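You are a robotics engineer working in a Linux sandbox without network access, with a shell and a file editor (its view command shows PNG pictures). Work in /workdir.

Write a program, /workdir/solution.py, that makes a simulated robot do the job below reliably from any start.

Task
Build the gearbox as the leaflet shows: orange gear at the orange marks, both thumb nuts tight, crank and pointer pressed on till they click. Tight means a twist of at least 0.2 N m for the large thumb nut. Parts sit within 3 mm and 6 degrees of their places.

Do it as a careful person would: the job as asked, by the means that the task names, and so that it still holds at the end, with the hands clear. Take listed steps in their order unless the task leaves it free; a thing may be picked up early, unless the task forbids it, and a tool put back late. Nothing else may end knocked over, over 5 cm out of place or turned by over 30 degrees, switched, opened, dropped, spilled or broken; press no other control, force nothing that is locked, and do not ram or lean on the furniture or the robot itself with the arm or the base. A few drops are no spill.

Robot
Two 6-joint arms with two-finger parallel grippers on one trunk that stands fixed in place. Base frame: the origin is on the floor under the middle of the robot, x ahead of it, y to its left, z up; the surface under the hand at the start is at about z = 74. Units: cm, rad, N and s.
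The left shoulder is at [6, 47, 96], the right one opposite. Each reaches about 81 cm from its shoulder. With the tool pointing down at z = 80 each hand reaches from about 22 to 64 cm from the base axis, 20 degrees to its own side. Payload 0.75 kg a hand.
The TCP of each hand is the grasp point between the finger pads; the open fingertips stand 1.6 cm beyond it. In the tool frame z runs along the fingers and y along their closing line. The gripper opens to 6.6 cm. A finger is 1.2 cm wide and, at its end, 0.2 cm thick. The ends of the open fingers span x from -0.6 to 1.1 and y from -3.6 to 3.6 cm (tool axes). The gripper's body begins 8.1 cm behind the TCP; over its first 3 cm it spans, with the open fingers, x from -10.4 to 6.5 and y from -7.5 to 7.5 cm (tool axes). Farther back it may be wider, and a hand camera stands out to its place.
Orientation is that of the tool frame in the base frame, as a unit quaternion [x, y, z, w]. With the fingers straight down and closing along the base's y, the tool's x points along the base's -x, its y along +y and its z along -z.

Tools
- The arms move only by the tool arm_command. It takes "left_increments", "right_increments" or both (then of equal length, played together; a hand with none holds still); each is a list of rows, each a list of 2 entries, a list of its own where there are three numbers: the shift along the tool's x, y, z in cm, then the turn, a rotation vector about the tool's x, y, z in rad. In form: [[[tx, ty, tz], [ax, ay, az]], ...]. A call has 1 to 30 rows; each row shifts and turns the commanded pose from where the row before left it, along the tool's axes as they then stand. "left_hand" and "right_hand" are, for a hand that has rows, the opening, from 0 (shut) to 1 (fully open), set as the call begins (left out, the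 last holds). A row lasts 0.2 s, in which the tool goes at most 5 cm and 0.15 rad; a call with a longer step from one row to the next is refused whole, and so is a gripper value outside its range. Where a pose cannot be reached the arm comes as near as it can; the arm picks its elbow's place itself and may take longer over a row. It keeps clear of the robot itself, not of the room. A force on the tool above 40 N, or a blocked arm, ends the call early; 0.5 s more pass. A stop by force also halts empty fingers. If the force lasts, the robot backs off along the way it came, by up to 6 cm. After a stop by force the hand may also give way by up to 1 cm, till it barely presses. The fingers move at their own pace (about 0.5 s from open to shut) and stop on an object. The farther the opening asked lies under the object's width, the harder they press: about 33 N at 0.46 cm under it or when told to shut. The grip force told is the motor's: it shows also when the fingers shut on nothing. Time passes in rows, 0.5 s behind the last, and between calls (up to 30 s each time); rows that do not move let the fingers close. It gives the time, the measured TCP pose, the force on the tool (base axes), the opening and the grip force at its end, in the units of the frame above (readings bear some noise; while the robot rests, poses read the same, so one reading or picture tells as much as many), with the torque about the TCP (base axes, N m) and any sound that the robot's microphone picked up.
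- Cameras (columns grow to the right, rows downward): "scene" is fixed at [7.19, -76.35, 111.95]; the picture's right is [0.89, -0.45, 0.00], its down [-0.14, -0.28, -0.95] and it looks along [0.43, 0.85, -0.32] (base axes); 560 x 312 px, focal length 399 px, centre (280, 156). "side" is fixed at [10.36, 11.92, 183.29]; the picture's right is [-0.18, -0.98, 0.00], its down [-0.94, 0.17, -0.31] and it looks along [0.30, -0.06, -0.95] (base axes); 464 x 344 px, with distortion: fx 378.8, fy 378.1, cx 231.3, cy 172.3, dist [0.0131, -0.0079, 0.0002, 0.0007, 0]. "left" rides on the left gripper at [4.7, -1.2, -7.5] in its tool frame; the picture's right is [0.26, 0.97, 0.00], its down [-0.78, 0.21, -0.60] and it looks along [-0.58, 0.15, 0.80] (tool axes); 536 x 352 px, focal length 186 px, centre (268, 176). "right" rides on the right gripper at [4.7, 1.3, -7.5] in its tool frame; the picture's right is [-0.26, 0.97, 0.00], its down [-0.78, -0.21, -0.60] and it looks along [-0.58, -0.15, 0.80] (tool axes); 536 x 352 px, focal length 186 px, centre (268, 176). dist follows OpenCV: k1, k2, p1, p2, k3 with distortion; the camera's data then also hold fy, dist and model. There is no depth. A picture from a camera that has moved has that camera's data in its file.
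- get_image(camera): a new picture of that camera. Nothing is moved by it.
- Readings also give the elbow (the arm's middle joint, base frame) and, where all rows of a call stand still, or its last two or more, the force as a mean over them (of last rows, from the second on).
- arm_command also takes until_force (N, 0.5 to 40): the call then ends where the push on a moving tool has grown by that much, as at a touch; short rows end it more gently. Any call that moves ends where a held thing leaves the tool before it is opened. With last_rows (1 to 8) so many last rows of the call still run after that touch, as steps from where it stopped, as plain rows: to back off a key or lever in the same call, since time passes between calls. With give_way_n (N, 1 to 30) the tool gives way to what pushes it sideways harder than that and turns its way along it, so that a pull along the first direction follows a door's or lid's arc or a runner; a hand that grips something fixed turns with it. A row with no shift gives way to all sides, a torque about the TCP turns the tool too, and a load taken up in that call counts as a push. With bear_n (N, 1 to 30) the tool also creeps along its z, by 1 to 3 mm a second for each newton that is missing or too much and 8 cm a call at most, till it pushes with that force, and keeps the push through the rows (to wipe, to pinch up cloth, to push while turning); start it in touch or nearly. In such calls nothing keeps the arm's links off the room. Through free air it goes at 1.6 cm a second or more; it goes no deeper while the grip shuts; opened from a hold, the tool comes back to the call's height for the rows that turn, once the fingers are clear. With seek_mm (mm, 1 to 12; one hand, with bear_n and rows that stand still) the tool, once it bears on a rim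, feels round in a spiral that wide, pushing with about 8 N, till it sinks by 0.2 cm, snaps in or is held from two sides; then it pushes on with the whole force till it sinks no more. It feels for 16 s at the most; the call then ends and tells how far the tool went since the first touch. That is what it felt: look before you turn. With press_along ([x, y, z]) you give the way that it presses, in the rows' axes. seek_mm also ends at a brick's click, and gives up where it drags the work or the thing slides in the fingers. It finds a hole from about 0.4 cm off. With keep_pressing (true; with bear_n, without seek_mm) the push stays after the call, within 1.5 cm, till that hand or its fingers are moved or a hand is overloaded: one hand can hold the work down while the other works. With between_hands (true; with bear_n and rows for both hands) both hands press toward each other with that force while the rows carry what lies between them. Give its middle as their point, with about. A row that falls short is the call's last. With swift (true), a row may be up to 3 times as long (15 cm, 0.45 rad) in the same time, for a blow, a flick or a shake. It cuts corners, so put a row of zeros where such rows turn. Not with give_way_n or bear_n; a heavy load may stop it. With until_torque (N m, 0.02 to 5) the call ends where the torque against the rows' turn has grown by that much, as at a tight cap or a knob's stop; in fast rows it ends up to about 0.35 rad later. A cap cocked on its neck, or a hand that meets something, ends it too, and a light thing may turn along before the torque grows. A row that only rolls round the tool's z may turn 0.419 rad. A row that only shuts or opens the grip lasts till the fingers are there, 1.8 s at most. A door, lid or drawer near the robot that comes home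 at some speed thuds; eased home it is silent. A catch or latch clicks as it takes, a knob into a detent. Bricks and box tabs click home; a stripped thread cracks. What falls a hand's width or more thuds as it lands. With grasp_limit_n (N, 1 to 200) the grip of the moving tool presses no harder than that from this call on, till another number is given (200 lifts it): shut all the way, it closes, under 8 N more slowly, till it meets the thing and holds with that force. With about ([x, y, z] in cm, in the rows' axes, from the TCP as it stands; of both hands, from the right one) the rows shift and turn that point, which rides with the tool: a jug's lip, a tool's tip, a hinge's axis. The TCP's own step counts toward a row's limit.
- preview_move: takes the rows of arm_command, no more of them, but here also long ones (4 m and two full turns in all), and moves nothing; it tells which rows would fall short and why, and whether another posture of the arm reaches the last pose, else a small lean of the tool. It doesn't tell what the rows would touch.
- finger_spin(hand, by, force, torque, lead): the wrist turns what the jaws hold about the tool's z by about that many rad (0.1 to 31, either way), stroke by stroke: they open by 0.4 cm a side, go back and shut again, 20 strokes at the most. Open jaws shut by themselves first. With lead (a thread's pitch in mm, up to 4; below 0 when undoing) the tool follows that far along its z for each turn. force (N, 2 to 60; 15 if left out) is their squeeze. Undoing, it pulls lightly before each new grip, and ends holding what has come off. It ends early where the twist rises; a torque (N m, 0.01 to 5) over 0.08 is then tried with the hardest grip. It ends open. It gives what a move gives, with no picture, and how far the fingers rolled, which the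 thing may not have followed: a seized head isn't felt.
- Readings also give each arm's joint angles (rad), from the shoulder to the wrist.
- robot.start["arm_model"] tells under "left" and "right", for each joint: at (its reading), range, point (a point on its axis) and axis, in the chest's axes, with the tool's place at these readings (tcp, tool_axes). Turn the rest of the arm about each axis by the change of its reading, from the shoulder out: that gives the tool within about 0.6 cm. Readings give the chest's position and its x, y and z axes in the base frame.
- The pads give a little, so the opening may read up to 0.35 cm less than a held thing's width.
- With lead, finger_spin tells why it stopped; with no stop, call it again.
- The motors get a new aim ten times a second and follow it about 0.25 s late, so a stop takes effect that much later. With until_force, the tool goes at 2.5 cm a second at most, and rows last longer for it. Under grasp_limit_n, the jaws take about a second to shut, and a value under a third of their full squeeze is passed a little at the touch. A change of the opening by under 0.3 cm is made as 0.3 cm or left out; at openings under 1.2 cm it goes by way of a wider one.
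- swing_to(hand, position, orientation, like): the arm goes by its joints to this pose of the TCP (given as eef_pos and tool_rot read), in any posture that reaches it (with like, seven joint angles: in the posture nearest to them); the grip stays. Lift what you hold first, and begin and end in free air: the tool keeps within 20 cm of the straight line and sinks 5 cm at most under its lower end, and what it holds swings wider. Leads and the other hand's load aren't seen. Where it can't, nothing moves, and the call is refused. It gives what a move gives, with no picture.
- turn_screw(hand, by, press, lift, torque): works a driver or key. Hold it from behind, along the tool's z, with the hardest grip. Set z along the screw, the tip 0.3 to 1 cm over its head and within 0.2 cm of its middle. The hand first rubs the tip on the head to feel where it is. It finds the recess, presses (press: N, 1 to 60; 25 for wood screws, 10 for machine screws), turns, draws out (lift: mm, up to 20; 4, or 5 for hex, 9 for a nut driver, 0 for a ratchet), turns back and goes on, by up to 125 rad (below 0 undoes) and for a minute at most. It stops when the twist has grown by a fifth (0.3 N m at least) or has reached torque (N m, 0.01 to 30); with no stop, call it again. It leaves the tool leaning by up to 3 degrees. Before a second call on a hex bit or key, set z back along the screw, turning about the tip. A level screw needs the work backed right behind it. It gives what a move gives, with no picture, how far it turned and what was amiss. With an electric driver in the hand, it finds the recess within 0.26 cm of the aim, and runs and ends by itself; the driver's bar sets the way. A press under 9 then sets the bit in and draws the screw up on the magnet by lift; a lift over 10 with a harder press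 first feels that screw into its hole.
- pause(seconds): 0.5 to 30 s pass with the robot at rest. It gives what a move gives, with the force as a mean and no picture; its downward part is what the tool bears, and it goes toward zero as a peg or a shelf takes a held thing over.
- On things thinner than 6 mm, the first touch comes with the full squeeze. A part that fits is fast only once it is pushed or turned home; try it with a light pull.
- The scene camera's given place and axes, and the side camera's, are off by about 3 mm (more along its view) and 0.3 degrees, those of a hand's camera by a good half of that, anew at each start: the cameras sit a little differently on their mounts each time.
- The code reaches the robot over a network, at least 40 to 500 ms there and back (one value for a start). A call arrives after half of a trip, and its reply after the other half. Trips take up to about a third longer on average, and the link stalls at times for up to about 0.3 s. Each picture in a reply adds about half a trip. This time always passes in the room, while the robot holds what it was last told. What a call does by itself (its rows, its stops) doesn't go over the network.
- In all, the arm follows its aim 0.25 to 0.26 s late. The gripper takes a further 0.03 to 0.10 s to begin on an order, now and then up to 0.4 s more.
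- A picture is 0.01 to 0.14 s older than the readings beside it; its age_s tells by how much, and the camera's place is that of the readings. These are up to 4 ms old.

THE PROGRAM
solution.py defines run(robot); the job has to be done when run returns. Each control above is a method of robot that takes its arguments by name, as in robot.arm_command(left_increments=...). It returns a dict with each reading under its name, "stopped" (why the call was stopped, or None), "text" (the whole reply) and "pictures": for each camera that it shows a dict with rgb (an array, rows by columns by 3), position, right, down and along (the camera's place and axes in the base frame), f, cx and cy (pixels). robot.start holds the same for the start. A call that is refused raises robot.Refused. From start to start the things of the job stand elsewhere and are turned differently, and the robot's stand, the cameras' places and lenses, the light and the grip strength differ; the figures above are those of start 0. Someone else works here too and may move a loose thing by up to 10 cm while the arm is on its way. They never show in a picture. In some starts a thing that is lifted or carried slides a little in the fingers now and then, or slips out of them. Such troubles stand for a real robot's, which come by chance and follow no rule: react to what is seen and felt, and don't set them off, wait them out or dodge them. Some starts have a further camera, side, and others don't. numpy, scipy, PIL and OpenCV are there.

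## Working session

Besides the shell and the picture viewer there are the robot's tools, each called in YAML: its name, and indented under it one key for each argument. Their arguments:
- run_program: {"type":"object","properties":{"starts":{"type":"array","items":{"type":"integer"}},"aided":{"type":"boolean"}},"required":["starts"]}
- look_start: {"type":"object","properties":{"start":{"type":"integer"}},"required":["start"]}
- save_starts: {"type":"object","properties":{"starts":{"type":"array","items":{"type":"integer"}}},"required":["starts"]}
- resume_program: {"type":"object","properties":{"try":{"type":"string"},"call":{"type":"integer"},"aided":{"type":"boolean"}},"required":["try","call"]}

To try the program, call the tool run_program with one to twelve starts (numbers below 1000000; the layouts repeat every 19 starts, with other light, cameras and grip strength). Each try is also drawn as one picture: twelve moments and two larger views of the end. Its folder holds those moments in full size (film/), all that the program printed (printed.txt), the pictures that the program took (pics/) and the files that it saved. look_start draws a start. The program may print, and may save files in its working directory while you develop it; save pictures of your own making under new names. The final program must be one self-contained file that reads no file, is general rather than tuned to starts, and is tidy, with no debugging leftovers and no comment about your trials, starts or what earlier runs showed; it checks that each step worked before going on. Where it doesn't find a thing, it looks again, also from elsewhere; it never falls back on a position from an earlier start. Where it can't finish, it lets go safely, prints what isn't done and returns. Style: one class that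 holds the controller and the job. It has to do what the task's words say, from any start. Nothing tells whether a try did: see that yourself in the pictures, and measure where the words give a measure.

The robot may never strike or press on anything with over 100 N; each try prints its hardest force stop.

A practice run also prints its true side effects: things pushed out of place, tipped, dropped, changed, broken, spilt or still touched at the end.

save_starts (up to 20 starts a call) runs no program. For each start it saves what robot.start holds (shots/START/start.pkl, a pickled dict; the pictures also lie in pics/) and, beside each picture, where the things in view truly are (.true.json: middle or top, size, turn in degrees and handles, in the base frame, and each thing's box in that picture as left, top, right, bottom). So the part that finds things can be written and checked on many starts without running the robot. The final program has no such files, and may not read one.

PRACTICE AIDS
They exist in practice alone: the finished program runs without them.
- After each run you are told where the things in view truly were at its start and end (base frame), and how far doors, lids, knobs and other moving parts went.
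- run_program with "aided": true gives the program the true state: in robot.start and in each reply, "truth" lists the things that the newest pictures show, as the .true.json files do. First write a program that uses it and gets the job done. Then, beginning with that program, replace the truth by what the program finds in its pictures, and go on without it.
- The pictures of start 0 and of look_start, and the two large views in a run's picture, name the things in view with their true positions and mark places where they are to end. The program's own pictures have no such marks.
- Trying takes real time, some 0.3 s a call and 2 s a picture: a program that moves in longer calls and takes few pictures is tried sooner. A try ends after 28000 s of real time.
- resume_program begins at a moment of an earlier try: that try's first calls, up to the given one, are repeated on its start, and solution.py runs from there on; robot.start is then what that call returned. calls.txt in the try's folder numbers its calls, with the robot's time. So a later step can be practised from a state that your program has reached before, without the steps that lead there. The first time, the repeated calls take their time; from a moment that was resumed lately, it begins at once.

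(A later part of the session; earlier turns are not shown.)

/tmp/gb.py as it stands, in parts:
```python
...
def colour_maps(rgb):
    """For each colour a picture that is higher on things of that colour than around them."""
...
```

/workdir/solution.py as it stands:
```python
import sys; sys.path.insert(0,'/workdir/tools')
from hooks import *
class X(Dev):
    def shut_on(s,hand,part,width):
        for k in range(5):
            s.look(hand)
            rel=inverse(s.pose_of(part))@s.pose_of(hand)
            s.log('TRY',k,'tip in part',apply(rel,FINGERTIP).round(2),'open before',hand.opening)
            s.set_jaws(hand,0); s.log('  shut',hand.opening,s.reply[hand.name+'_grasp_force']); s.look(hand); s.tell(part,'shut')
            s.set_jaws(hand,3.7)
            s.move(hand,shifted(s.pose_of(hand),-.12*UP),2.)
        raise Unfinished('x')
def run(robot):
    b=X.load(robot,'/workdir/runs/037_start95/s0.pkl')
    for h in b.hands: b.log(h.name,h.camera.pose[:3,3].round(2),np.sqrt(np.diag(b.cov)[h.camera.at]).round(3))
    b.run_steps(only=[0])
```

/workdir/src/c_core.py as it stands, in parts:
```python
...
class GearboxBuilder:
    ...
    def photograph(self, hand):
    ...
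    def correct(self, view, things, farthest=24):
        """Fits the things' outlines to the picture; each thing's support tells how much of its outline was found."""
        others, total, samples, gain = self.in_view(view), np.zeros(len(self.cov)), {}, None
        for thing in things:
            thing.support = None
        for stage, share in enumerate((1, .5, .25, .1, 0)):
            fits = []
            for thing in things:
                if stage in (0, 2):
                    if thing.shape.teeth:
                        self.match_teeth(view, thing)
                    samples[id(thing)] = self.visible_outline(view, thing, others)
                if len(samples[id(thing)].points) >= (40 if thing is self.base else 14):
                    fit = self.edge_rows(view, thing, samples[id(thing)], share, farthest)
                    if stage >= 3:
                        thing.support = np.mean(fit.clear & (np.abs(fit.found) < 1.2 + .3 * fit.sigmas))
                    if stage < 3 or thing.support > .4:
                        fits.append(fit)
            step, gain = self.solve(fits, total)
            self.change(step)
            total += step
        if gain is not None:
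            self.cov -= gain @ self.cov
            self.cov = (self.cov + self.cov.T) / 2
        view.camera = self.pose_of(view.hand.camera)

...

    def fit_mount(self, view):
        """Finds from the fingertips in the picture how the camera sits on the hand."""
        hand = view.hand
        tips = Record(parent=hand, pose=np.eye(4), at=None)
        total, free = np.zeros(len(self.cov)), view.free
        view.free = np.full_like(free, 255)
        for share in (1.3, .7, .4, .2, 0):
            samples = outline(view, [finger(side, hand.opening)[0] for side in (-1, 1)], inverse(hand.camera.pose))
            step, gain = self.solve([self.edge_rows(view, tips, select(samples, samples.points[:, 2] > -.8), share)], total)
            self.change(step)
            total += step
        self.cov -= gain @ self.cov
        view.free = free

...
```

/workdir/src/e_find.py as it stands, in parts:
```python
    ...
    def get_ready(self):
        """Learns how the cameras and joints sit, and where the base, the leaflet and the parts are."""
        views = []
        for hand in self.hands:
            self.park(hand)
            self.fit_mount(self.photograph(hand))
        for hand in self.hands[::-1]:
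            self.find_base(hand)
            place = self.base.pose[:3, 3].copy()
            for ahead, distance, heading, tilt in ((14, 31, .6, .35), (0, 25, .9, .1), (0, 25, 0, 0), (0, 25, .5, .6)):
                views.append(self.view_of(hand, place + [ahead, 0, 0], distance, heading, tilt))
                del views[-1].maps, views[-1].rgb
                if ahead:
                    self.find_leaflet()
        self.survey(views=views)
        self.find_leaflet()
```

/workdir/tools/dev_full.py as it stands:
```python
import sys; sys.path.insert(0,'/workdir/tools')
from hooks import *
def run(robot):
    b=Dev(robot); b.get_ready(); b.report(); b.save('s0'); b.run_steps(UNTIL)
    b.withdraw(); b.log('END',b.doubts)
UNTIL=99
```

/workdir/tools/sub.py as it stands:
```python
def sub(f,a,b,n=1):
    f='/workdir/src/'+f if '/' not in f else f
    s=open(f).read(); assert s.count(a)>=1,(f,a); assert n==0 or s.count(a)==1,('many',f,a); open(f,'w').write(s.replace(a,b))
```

```bash
cd /workdir/tools; python - <<'EOF'
from sub import sub
sub('c_core.py','''    def fit_mount(self, view):
        """Finds from the fingertips in the picture how the camera sits on the hand."""
        hand = view.hand
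        tips = Record(parent=hand, pose=np.eye(4), at=None)
        total, free = np.zeros(len(self.cov)), view.free
        view.free = np.full_like(free, 255)
''','''    def fit_mount(self, hand):
        """Finds how the camera sits on the hand, from the fingertips against the brighter of two backgrounds."""
        view = self.photograph(hand)
        first = self.robot.start['pictures'][hand.name]['rgb'][:len(view.rgb)]
        view.rgb = np.maximum(view.rgb, first * hand.gain).astype(np.float32)
        view.maps, view.free = colour_maps(view.rgb), np.full_like(view.free, 255)
        tips, total = Record(parent=hand, pose=np.eye(4), at=None), np.zeros(len(self.cov))
''')
sub('c_core.py','''        self.cov -= gain @ self.cov
        view.free = free
''','''        self.cov -= gain @ self.cov
''')
sub('e_find.py','self.fit_mount(self.photograph(hand))','self.fit_mount(hand)')
EOF
cat ../src/e_find.py ../src/f_plan.py; python -c "import pyflakes" 
```

```text
    # ------------------------------------------------------------ finding

    def ground(self, view, pixel, level):
        """Where a pixel's ray meets a level."""
        camera = view.camera
        ray = camera[:3, :3] @ np.r_[(pixel - view.centre) / view.f, 1]
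        return camera[:3, 3] + ray * (level - camera[2, 3]) / min(ray[2], -1e-3)

    def known_pixels(self, view, without=None):
        """For each pixel the number of the colour that known parts should give it."""
        out = np.zeros(view.free.shape, np.uint8)
        for part in self.in_view(view, 70.):
            if without is None or without is not part and without is not part.parent:
                drawn = paint(view, part.shape.looks, inverse(view.camera) @ self.pose_of(part), out.shape)
                out[drawn > 0] = drawn[drawn > 0]
        return out

    def in_range(self, view, place):
        """Whether a place is over the table, not behind the leaflet, and seen near and steeply enough to tell things apart."""
        ray = view.camera[:3, 3] - place
        if self.leaflet is not None:
            eye, point = apply(inverse(self.leaflet), [view.camera[:3, 3], place])
            if point[2] < 0 < eye[2] and abs(eye[0] + (point - eye)[0] * eye[2] / (eye - point)[2]) < LEAFLET[0] / 2 + 2:
                return False
        return np.linalg.norm(ray) < min(46, 1.75 * ray[2]) and (AREA[0] < place[:2]).all() and (place[:2] < AREA[1]).all()

    def blobs(self, view, kind):
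        """Windows on the patches of a part's colour that no known part accounts for; notes which pixels can tell."""
        known = self.known_pixels(view, self.base if kind is self.base.shape else None)
        view.usable = (view.free > 0) & ~grown((known > 0) & ((known != COLOURS.index('dark')) | (kind.colour == 'dark')), 3)
        for colour in {'yellow', 'green', 'blue', 'orange', 'white' if kind is self.base.shape else 'blue'}:
            if all(part.shows != colour for part in kind.looks):
                view.usable &= ~view.masks[colour][0]
        floor = view.masks['wood'][0] | view.masks['pale' if kind.colour in ('dark', 'white') else 'grey'][0] | grown(known, 2)
        found = []
        for mask in view.masks[kind.colour]:
            mask = mask & view.usable
            joined = cv2.morphologyEx(mask.astype(np.uint8), cv2.MORPH_CLOSE if kind.colour == 'seal' else cv2.MORPH_OPEN, np.ones((2, 2)))
            _, labels, boxes, middles = cv2.connectedComponentsWithStats(joined)
            for label in np.flatnonzero(boxes[1:, 4] > 25) + 1:
                place = self.ground(view, middles[label], kind.level + .7)
                seen = apply(inverse(view.camera), place)
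                size = 2 * kind.radius * view.f / seen[2]
                if not (self.in_range(view, place) and .25 < boxes[label, 2:4].max() / size < 2.4):
                    continue
                blob = filled(grown(labels == label, 1) & mask, kind.colour == 'seal') & view.usable
                around = grown(blob, 6) & ~grown(blob, 3) & (view.free > 0)
                if floor[around].sum() < .55 * around.sum():
                    continue
                width = min(1.1 * boxes[label, 2:4].max() + size, 700)
                zoom, corner = 90 / width, middles[label] - width / 2
                cut = lambda picture: cv2.warpAffine(picture.astype(np.float32), np.c_[zoom * np.eye(2), (.5 - corner) * zoom - .5], (90, 90))
                others = {COLOURS.index(part.shows): cut(view.masks[part.shows][0]) for part in kind.looks
                          if part.shows not in (None, kind.colour)}
                found.append(Record(view=view, corner=corner, zoom=zoom, mask=cut(blob), usable=cut(view.usable) > .5, others=others,
                                    place=place, pixel=middles[label], middle=middle_of(cut(blob)),
                                    whole=(view.free[grown(blob, 2)] > 0).all() and not (blob[0].any() or blob[:, [0, -1]].any())))
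        return found

    def likeness(self, kind, blob, pose):
        """How well a part at a pose covers a blob, and how far the blob's middle lies from that of its picture."""
        drawn = paint(blob.view, kind.looks, inverse(blob.view.camera) @ pose, blob.mask.shape, blob.corner, blob.zoom)
        own = drawn == COLOURS.index(kind.colour)
        seen = own & blob.usable
        if not seen.any():
            return 0., np.zeros(2)
        both = blob.mask[seen].sum()
        value = both / (max(seen.sum(), .6 * own.sum()) + blob.mask.sum() - both)
        for number, mask in blob.others.items():
            patch = (drawn == number) & blob.usable
            value *= .7 + .3 * (mask[patch].sum() + 3) / (patch.sum() + 5)
        return value, (blob.middle - middle_of(seen)) / blob.zoom

    def guesses(self, kind, blob):
        """For each way that a part can lie, the two poses that look most like a blob."""
        found, steps = [], 48 if kind.radius > 8 else 20
        for number, rest in enumerate(kind.rests):
            trials = []
            for step in range(1 if abs(rest[2, 2]) > .99 and not kind.symmetry else steps // (kind.symmetry or 1)):
                pose = self.resting(kind, about_z(2 * np.pi * step / steps) @ rest, blob.place, kind.level)
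                for _ in range(3):
                    value, miss = self.likeness(kind, blob, pose)
                    pose = shifted(pose, blob.place - self.ground(blob.view, blob.pixel - miss, kind.level + .7))
                    if value < .1:
                        break
                trials.append(Record(value=value - .05 * (number > 0), pose=pose, centre=apply(pose, kind.centre),
                                     upright=number == 0, view=blob.view))
            found += sorted(trials, key=lambda trial: -trial.value)[:2]
        return sorted(found, key=lambda trial: -trial.value)

    def candidates(self, views, kind):
        """Where the pictures show something like a part of this kind that isn't known, the likeliest first."""
        found = [self.guesses(kind, blob)[0] for view in views for blob in self.blobs(view, kind)]
        found, places = sorted((one for one in found if one.value > .45), key=lambda one: -one.value), []
        for one in found:
            near = [place for place in places if np.linalg.norm((place.centre - one.centre)[:2]) < max(2.6, kind.radius)]
            if not near:
                one.values = {}
                places.append(one)
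            (near or [one])[0].values.setdefault(id(one.view), one.value - .45)
        return sorted(places, key=lambda place: -sum(list(place.values.values())[:3]))

    def votes(self, kind, pose, views, slack):
        """For each picture that can tell, how well it shows the part at a pose or within the slack of it, and its blob."""
        found = []
        for view in views:
            to_camera = inverse(view.camera) @ pose
            centre = apply(to_camera, kind.centre)
            if centre[2] < 5:
                continue
            pixel, scale, trials = project(view, centre[None])[0], centre[2] / view.f, []
            for blob in view.blobs:
                if np.linalg.norm(blob.pixel - pixel) * scale < .8 * kind.radius + 2 * slack:
                    shift = view.camera[:3, :2] @ self.likeness(kind, blob, pose)[1] * scale
                    value = self.likeness(kind, blob, shifted(pose, shift))[0] * math.exp(-.15 * shift @ shift / slack ** 2)
                    trials.append((value, blob))
            if trials:
                value, blob = max(trials, key=lambda trial: trial[0])
                found.append((max(value, .25), 1. if blob.whole else .4, blob))
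            elif (pick(view.usable.view(np.uint8), project(view, apply(to_camera, kind.points[::7]))[None], 0) > 0).mean() > .9:
                found.append((.25, .5, None))
        return found

    def recognise(self, views, kind, slack):
        """The poses in which the pictures agree that a part of this kind lies that isn't known, the likeliest first."""
        for view in views:
            view.blobs = self.blobs(view, kind)

        def score(pose):
            votes = sorted(vote[:2] for vote in self.votes(kind, pose, views, slack))
            votes = np.array(votes[len(votes) > 2:] + [(.4, .2)])
            lowest = apply(pose, kind.points)[:, 2].min() - kind.level
            return votes[:, 0] @ votes[:, 1] / votes[:, 1].sum() - .06 * max(0, abs(lowest) - .3) ** 2 / slack

        ways = .2 * math.sqrt(kind.radius) * np.eye(3)[:2 if kind is self.base.shape else 3]
        slides = [lambda pose, size, way=way: shifted(pose, size * way) for way in ways]
        turns = [lambda pose, size, axis=axis: turned(pose, size * axis, apply(pose, kind.centre)) for axis in .2 * np.eye(3)]
        left, found = sorted((blob for view in views for blob in view.blobs), key=lambda blob: (not blob.whole, blob.zoom)), []
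        while left:
            starts = [(score(one.pose) - .03 * (not one.upright), one) for one in self.guesses(kind, left.pop(0)) if one.value > .35]
            trials = []
            for value, one in sorted(starts, key=lambda start: -start[0])[:4]:
                if value > max(.36, max(start[0] for start in starts) - .12):
                    value, pose = climb(score, one.pose, slides + turns[2:])
                    trials.append(Record(value=value - .03 * (not one.upright), pose=pose, rests=True))
                    if kind is not self.base.shape and .45 < value < .8:
                        value, pose = climb(score, pose, slides + turns)
                        trials.append(Record(value=value - .09, pose=pose, rests=False))
            best = max(trials, key=lambda trial: trial.value, default=None)
            if best and best.value > (.38 if kind is self.base.shape else .48):
                seen = [blob for value, _, blob in self.votes(kind, best.pose, views, slack) if value > .5]
                best.centre, best.views = apply(best.pose, kind.centre), len(seen)
                found.append(best)
                if best.value > .62:
                    left = [blob for blob in left if not any(blob.view is other.view and np.linalg.norm(blob.pixel - other.pixel) < 8 for other in seen)]
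        return apart(sorted(found, key=lambda one: -(one.value - .4) * min(one.views, 4) ** .5), max(2, .8 * kind.radius))

    def bores(self, view):
        """The round dark spots in a picture that could top a standing sleeve: their places, and how well its outline fits."""
        cell, size = .125, 560
        corner = np.r_[view.camera[:2, 3] - cell * size / 2, TABLE + 5.2]
        lens = np.array([[view.f, 0, view.centre[0]], [0, view.f, view.centre[1]], [0, 0, 1]])
        plane = lens @ (inverse(view.camera) @ frame(corner, cell * np.eye(3)))[:3, [0, 1, 3]]
        usable = (view.free > 0) & ~grown(self.known_pixels(view), 2) & view.masks['dull'][0]
        darkness, usable = (cv2.warpPerspective(picture.astype(np.float32), plane, (size, size), flags=cv2.WARP_INVERSE_MAP | cv2.INTER_LINEAR)
                            for picture in (view.maps['dark'], usable))
        rim = cv2.circle(np.zeros((11, 11), np.uint8), (5, 5), 5, 1)
        depth = (cv2.blur(darkness, (5, 5)) - cv2.dilate(darkness, rim)) * (cv2.blur(usable, (5, 5)) > .6)
        rows, columns = np.nonzero((depth > .12) & (depth == cv2.dilate(depth, np.ones((9, 9), np.uint8))))
        found = []
        for place in corner + cell * np.c_[columns, rows, 0 * rows]:
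            to_camera = inverse(view.camera) @ frame(place - 5 * UP)
            if self.in_range(view, place):
                value = outline_match(view, outline(view, self.sleeves[0].shape.edges[:1], to_camera, 1.5), to_camera, 3)
                found += [Record(place=place, value=value, eye=view.camera[:3, 3])] * bool(value > .4)
        return found

    def standing(self, views, kind, slack):
        """The poses in which the pictures agree that the bore of a standing sleeve shows, the likeliest first."""
        spots, found = [view.bores for view in views if kind is self.sleeves[0].shape], []
        for place in (spot.place for seen in spots for spot in seen):
            away = lambda spot: np.linalg.norm(spot.place - place)
            near = [spot for spot in (min(seen, key=away) for seen in spots if seen) if away(spot) < 3 * slack]
            rays = np.array([(spot.place - spot.eye) / np.linalg.norm(spot.place - spot.eye) for spot in near])
            across = np.eye(3) - rays[:, None] * rays[..., None]
            gaps = np.array([spot.place - place for spot in near])[..., None]
            shift = np.linalg.solve(across.sum(0) + np.diag([0, 0, 2 * slack]), (across @ gaps).sum(0))
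            agree = np.exp(-.5 * np.square(across @ (gaps - shift) / slack).sum((1, 2)))
            pose = frame(place + shift[:, 0] - 5 * UP)
            found.append(Record(value=agree @ [spot.value ** 2 for spot in near] - shift[2, 0] ** 2, views=len(near),
                                pose=pose, centre=apply(pose, kind.centre), rests=True))
        return apart(sorted((one for one in found if one.value > .3), key=lambda one: -one.value), 1.5)

    def sight(self, view, part, pose):
        """Takes a recognised pose as a rough measurement, and fits the outline from there."""
        ray = (pose - self.pose_of(view.hand.camera))[:3, 3]
        self.pin(part, view.hand.camera, pose, [.15, .15, 1., .1, .1, .05], aligning(UP, ray / np.linalg.norm(ray)))
        self.correct(view, [part], 5)

    def map_table(self, view):
        """Notes for each square centimetre of the table that is in sight whether it shows wood or something pale."""
        seen = apply(inverse(view.camera), GRID)
        near = np.flatnonzero((seen[:, 2] > 5) & (np.linalg.norm(seen, axis=1) < 55))
        pixels = np.round(project(view, seen[near])).astype(int)
        inside = (pixels >= 0).all(1) & (pixels < view.free.shape[::-1]).all(1)
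        near, (u, v) = near[inside], pixels[inside].T
        clear = (view.free[v, u] > 0) & ~grown(self.known_pixels(view), 3)[v, u]
        near, u, v = near[clear], u[clear], v[clear]
        self.wood[near] += .5 * (2. * view.masks['wood'][0][v, u] - 1 - self.wood[near])
        self.paper[near] += .5 * (view.masks['pale'][0][v, u] - self.paper[near])

    def on_table(self, values, points):
        """What a map of the table holds at these points."""
        cells = np.clip(np.round(points[..., :2] - AREA[0]).astype(int), 0, AREA[1] - AREA[0] - 1)
        return values.reshape(AREA[1] - AREA[0])[cells[..., 0], cells[..., 1]]

    def find_leaflet(self):
        """Finds the leaflet's lower edge, behind the base, with wood before it and paper behind it."""
        along = np.arange(-20, 21, 2.)
        strips = [np.array([(x, y) for x in depths for y in ys]) for depths, ys in (
            ((-2, -1), along), ((1, 2), along), ((1, 2, 3), (-24, -23, 23, 24)))]
        places = self.pose_of(self.base)[:2, 3] + np.mgrid[10:34:.5, -18:18].reshape(2, -1).T
< truncated lines 224-263 >
...)
            self.find_base(hand)
        return True

    def find_base(self, hand):
        """Finds the base in this hand's pictures, however far it or the arm is from where it was thought to be."""
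        spots = [] if self.base.pose is None else [self.base.pose[:2, 3]]
        for x, y in spots + [(47, 0), (52, 12), (40, 12), (40, -12), (52, -12), (30, 0)]:
            self.face(hand, np.array([x, y, TABLE]), 31., .6)
            view = self.photograph(hand)
            for found in self.recognise([view], self.base.shape, 1.)[:1]:
                if self.base.pose is None:
                    self.assume(self.base, found.pose, [4, 4, .01, .001, .001, .3])
                self.sight(view, self.base, found.pose)
                if (self.base.support or 0) > .6:
                    return
                self.may_have_moved(40.)
        raise Unfinished('the base was not found')

    def missing(self, kind=None):
        return [part for part in self.parts if part.pose is None and (kind is None or part.shape is kind)]

    def lose(self, part):
        part.last, part.pose, part.parent, part.seat = apply(self.pose_of(part), part.shape.centre), None, None, None

    def inspect(self, kind, place, shift=0.):
        """Looks at a place closely from several sides, and takes over the parts of a kind that it recognises."""
        hand, views = self.hands[int(place[1] < 0)], []
        for heading, tilt in ((.6, .45), (-.6, .25), (0, -.15), (1.2, .55)):
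            views.append(self.view_of(hand, place, 21., heading + .3 * shift, tilt - .2 * shift))
            if len(views) > 1 and self.adopt(views, kind, place):
                return

    def adopt(self, views, kind, place):
        """Takes over the parts of a kind that the pictures agree on. True if one of them is near the place."""
        found = [one for one in self.standing(views, kind, .35) if one.value > .65 and one.views > 1]
        found = found or [one for one in self.recognise(views, kind, .4) if one.value > .55 and one.views > 1]
        there = False
        for part, one in zip(self.missing(kind), found):
            tilt, supports = .03 if one.rests and not kind.teeth else .12, []
            self.assume(part, one.pose, [.25, .25, .25, tilt, tilt, .1])
            for view in views:
                self.set_joints(view.hand, view.joints)
                self.correct(view, [part], 7)
                supports.append(.6 if part.support is None else part.support)
            part.found = one
            if min(one.value, .8) + np.mean(sorted(supports)[-2:]) < 1.25:
                part.pose = None
            there |= part.pose is not None and np.linalg.norm(one.centre - place) < kind.radius + 2
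        return there

    def search(self, spots, views=(), shift=0.):
        """Takes pictures of spots on the table, each from a heading, and inspects what looks like a missing part."""
        views = list(views)
        for x, y, heading in spots:
            hand = self.hands[int(y < 0)]
            views.append(self.view_of(hand, np.array([x, y, TABLE]), 31., heading))
            del views[-1].maps, views[-1].rgb
        for kind in {id(part.shape): part.shape for part in self.missing()}.values():
            most = len(self.missing(kind)) + 3
            for place in self.standing(views, kind, .7)[:most] + self.candidates(views, kind)[:most]:
                known = [apply(self.pose_of(part), part.shape.centre) for part in self.parts if part.pose is not None]
                if self.missing(kind) and np.linalg.norm(known - place.centre, axis=1).min() > 2:
                    self.inspect(kind, place.centre, shift)

    def survey(self, shift=0., views=()):
        spots = [(30, 8, .4), (46, 22, 0), (62, 22, 0), (66, 40, 0), (56, 58, .3), (45, 42, 0), (34, 58, .2), (24, 46, 0), (28, 32, .3)]
        self.search([(x + 5 * shift, y + 4 * shift if side > 0 else min(8 - y, -2) - 4 * shift, heading + .4 * shift)
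                     for side in (1, -1) for x, y, heading in spots], views, shift)

    def find_lost(self):
        """Looks for the parts that have gone from their places, near these places."""
        for part in self.missing():
            for reach in (0, 9):
                if part.pose is None and part.last is not None:
                    x, y = np.clip(part.last[:2], (24, -55), (66, 65))
                    self.search([(x - reach, y, .5), (x + reach, y, -.3), (x, y - reach, 0), (x, y + reach, .5)][:4 if reach else 2])
            part.last = None

    def get_ready(self):
        """Learns how the cameras and joints sit, and where the base, the leaflet and the parts are."""
        views = []
        for hand in self.hands:
            self.park(hand)
            self.fit_mount(hand)
        for hand in self.hands[::-1]:
            self.find_base(hand)
            place = self.base.pose[:3, 3].copy()
            for ahead, distance, heading, tilt in ((14, 31, .6, .35), (0, 25, .9, .1), (0, 25, 0, 0), (0, 25, .5, .6)):
                views.append(self.view_of(hand, place + [ahead, 0, 0], distance, heading, tilt))
                del views[-1].maps, views[-1].rgb
                if ahead:
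                    self.find_leaflet()
        self.survey(views=views)
        self.find_leaflet()

    # ------------------------------------------------------------ planning

    def obstacles(self, without=None):
        found = [apply(self.pose_of(part), part.shape.cloud) for part in self.parts
                 if part.pose is not None and part is not without and not any(part is hand.held for hand in self.hands)]
        if self.leaflet is not None:
            sheet = np.mgrid[-LEAFLET[0] / 2 - 1:LEAFLET[0] / 2 + 1.1:2, 0:LEAFLET[1] + 1.5:2, 1:2].reshape(3, -1).T
            found.append(apply(self.leaflet, sheet))
        return np.vstack(found)

    def posture_cost(self, hand, poses):
        """How awkward tool poses, and those just above them, are for an arm; infinite out of reach."""
        cost = 3 * np.arccos(np.clip(-poses[..., 2, 2], -1, 1)) ** 2
        for lift in (0, 2.5):
            q, distance = joints_for(hand.shoulder - lift * UP, poses)
            _, lean, _, roll, pitch, twist = np.moveaxis(q, -1, 0)
            fine = (24 < distance) & (distance < STRETCH) & (.32 < pitch) & (pitch < 2.05) & (np.abs(roll) < 2.5)
            fine &= (np.abs(twist) < 2.85) & (lean < 1.15)
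            cost = cost + np.where(fine, .06 * np.maximum(distance - 56, 0) ** 2 + .06 * twist ** 2 + .15 * roll ** 2
                                   + 3 * np.maximum(.65 - pitch, 0) ** 2, np.inf)
        x, y, z = np.moveaxis(poses[..., :3, :3] @ HAND_CORNERS.T + poses[..., :3, 3:], -2, 0)
        clear = (z > TABLE + .5) & (np.hypot(x, np.maximum(np.abs(y) - TRUNK[0], 0)) > TRUNK[1])
        return np.where(clear.all(-1), cost, np.inf)

    def shun_cost(self, poses):
        """What it costs that tool poses are like those of grips that came to nothing."""
        return sum(1.2 * np.exp(4 * ((poses[..., :3, :3] * rot).sum((-2, -1)) - 3)) for rot in self.shunned)

    def contact_cost(self, pose, opening, points, graze):
        """How near the hand comes to the table and to the points; infinite if it touches, or its fingertips more than graze them."""
        points = apply(inverse(pose), points[np.linalg.norm(points - pose[:3, 3], axis=1) < 24])
        fingers = finger(-1, opening) + finger(1, opening)
        cost = 0.
        for part in fingers + HAND_BODY:
            fine = part is fingers[0] or part is fingers[3]
            gap = apply(pose, part.points)[:, 2].min() - TABLE + .3 * fine
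            if len(points):
                gap = min(gap, depth_in(part, points).min())
            gap = gap * 4 + .3 if fine else gap
            if gap < .5 - 4 * graze * fine:
                return np.inf
            cost += max(0, 2 - gap) ** 2
        return cost

    def best_pose(self, costs, poses, opening, points, graze=0.):
        """The whole cost and the number of the best of the tool poses, whose postures cost so much."""
        best = np.inf, None
        for number in np.argsort(costs):
            if costs[number] >= best[0]:
                break
            cost = costs[number] + self.contact_cost(poses[number], opening, points, graze)
            if cost < best[0]:
                best = cost, number
        return best

    def alike(self, part, pose):
        """The poses in which a part lies just as in this one."""
        count = part.shape.symmetry or 24
        return np.array([spun(pose, 2 * np.pi * k / count) for k in range(count)])

    def resting(self, kind, rot, spot, level=TABLE):
        return frame(np.r_[spot[:2] - (rot @ kind.centre)[:2], level - (kind.points @ rot[2]).min()], rot)

    def free_places(self, part, rots):
        """Poses with these orientations in which the part would rest on the bare table, clear of all else."""
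        others = self.obstacles(part)[:, :2]
        found = []
        for spot in np.mgrid[22:64:5, -40:50:6].reshape(2, -1).T:
            if self.on_table(self.wood, ring(2, spot, 8)).min() < .3:
                continue
            near = others[np.linalg.norm(others - spot, axis=1) < part.shape.radius + 3]
            for rot in rots:
                pose = self.resting(part.shape, rot, spot)
                own = apply(pose, part.shape.cloud[::5])[:, :2]
                if self.on_table(self.wood, own).min() > .3 and np.linalg.norm(own[:, None] - near, axis=2).min(initial=9) > 2.5:
                    found.append(pose)
        return found

    def stopovers(self, part):
        """Places where the part could be set down to be gripped anew, each as the poses that lie alike."""
        rots = [about_z(heading) @ rest for rest in part.shape.stable
                for heading in ROUND[::36 if rest[2, 2] > .99 and not part.shape.symmetry else 3]]
        return [self.alike(part, pose) for pose in self.free_places(part, rots)]

    def plan(self, part, targets):
        """The first grip on the cheapest way to one of the targets, straight or by way of the table."""
        options = [(hand, grip) for hand in self.hands for grip in part.shape.grips]
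        places = [self.alike(part, self.pose_of(part)), np.array(targets)]
        points = self.obstacles(part)
        postures, exact, cost = {}, {}, np.zeros((len(options), 0))
        for more in (False, True):
            places += self.stopovers(part) if more else []
            for place in range(cost.shape[1], len(places)):
                for hand in self.hands:
                    mine = [k for k, option in enumerate(options) if option[0] is hand]
                    tools = places[place][None] @ np.array([options[k][1].frame for k in mine])[:, None]
                    costs = self.posture_cost(hand, tools) + self.shun_cost(tools) * (place == 0)
                    postures.update({(k, place): row for k, row in zip(mine, costs)})
                cost = np.c_[cost, [postures[k, place].min() + options[k][1].cost / 2 for k in range(len(options))]]
            while True:
                total, way = cheapest_way(cost)
                unsure = [edge for edge in way if edge not in exact]
                if not unsure:
                    break
                for k, place in unsure:
                    grip = options[k][1]
                    value, exact[k, place] = self.best_pose(postures[k, place], places[place] @ grip.frame, grip.width + .9, points)
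                    cost[k, place] = value + grip.cost / 2
            if total < REGRIP + .5:
                break
        if not way:
            return None
        (k, _), (_, place) = way[:2]
        hand, grip = options[k]
        return Record(cost=total, hand=hand, grip=grip, take=places[0][exact[k, 0]] @ grip.frame, final=place == 1, targets=places[place])

    def plan_tumble(self, part):
        """The easiest of the grips that turn a part over."""
        points, plans = self.obstacles(part), []
        for hand in self.hands:
            for grip in part.shape.tumbles:
                take = self.pose_of(part) @ grip.frame
                cost = self.best_pose(self.posture_cost(hand, take[None]), [take], grip.width + .9, points)[0] + grip.cost
                if np.isfinite(cost) and abs(take[2, 1]) < .3:
                    plans.append(Record(cost=cost, hand=hand, grip=grip, take=take, final=False))
        return min(plans, key=lambda plan: plan.cost, default=None)

    def plan_put(self, hand, targets):
        """The cost of the best of the targets for the held part, as it is held, and that target."""
        tools = targets @ inverse(hand.held.pose)
        cost, number = self.best_pose(self.posture_cost(hand, tools), tools, hand.opening + .9, self.obstacles(), graze=.3)
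        return cost, None if number is None else targets[number]

    def around(self, seat, holds, without=None):
        """For each hand and grip, the tool poses all round a seat's axis, going clockwise, and what each costs."""
        points = self.obstacles(without)
        for hand in self.hands:
            for grip in holds:
                poses = np.array([spun(seat, -angle) @ grip.frame for angle in ROUND])
                costs = self.posture_cost(hand, poses)
                for k in np.flatnonzero(np.isfinite(costs)):
                    costs[k] += self.contact_cost(shifted(poses[k], .4 * UP), grip.width + 1., points, .3)
                yield hand, grip, poses, costs

    def plan_strokes(self, nut, seat):
        """The hand, the grip and the first angle of the longest easy turn about a seat, and the length of that turn."""
        best = -np.inf, None
        for hand, grip, _, costs in self.around(self.pose_of(self.base) @ seat, nut.shape.grips, nut):
            for first in range(len(ROUND)):
                run = np.roll(costs, -first)[:21]
                values = 4 * np.log(ROUND[2:21]) - np.maximum.accumulate(run)[2:]
                if values.max() > best[0]:
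                    best = values.max(), Record(hand=hand, grip=grip, first=ROUND[first], sweep=ROUND[2 + values.argmax()])
        if best[1] is None:
            raise Unfinished(f'no hand can turn the {nut.name}')
        return best[1]

    def plan_press(self, pose, top):
        """The hand and the tool's orientation that can best press on a part at this pose, so high over its underside."""
        best = np.inf, None
        for hand, grip, poses, costs in self.around(pose, grips([(0, 0, top)], .6, tilts=np.r_[TILTS, .07, .2])):
            costs = costs + 4 * grip.tilt + .2 * np.abs(joints_for(hand.shoulder, poses)[0] - hand.joints).sum(1)
            if costs.min() < best[0]:
                best = costs.min(), Record(hand=hand, like=poses[costs.argmin(), :3, :3])
        if best[1] is None:
            raise Unfinished('no hand can press the part home')
        return best[1]Traceback (most recent call last):
  File "<string>", line 1, in <module>
    import pyflakes
ModuleNotFoundError: No module named 'pyflakes'
```

```bash
cd /workdir; sed -n 222,266p src/e_find.py; cp tools/dev_full.py solution.py; df -h /workdir | tail -1; du -sh runs
```

```text
            ((-2, -1), along), ((1, 2), along), ((1, 2, 3), (-24, -23, 23, 24)))]
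        places = self.pose_of(self.base)[:2, 3] + np.mgrid[10:34:.5, -18:18].reshape(2, -1).T
        best = 0.
        for heading in np.radians(np.arange(-40, 41, 2)):
            before, behind, beside = (places[:, None] + strip @ about_z(heading)[:2, :2].T for strip in strips)
            scores = self.on_table(self.wood, before).mean(1) + self.on_table(self.paper - self.wood, behind).mean(1) / 2
            scores += .3 * self.on_table(self.wood, beside).mean(1)
            if scores.max() > best:
                best, place, yaw = scores.max(), places[scores.argmax()], heading
        if best > .9:
            self.leaflet = frame([*place, TABLE], about_z(yaw) @ about_y(LEAFLET_LEAN) @ np.array([[0, 0, -1], [-1, 0, 0], [0, 1, 0]]))

    def face(self, hand, target, distance, heading=0., tilt=0.):
        self.travel(hand, self.clear_pose(hand, self.viewing(hand, target, distance, heading, tilt)), None if hand.held else WIDEST)

    def view_of(self, hand, target, distance, heading=0., tilt=0.):
        for _ in range(2):
            self.face(hand, target, distance, heading, tilt)
            view = self.look(hand)
            if not self.base_moved(hand):
                break
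        self.map_table(view)
        view.bores = self.bores(view)
        return view

    def look_again(self, hand, part):
        """Looks at a part on the base from another side, which tells its height from its distance."""
        place = self.pose_of(part)[:3, 3]
        sight = lambda pose: unit(apply(pose, hand.camera.pose[:3, 3]) - place)
        before = sight(self.pose_of(hand))
        ray = before @ self.pose_of(self.base)[:3, :3]
        self.cov[part.at, part.at][:3, :3] += np.outer(ray, ray) * .3 ** 2
        self.view_of(hand, place, 17., *min(SIDES, key=lambda side: sight(self.viewing(hand, place, 17., *side)) @ before))

    def base_moved(self, hand):
        """Makes sure of the base if the last picture didn't show it where it was, and tells whether that was needed."""
        if not unseen(self.base):
            return False
        self.face(hand, self.base.pose[:3, 3], 28., .4)
        self.look(hand)
        if unseen(self.base, .55):
            self.may_have_moved(40.)
            self.find_base(hand)
        return True

/dev/vda        252G  8.0G   74G  10% /
6.3G	runs
```

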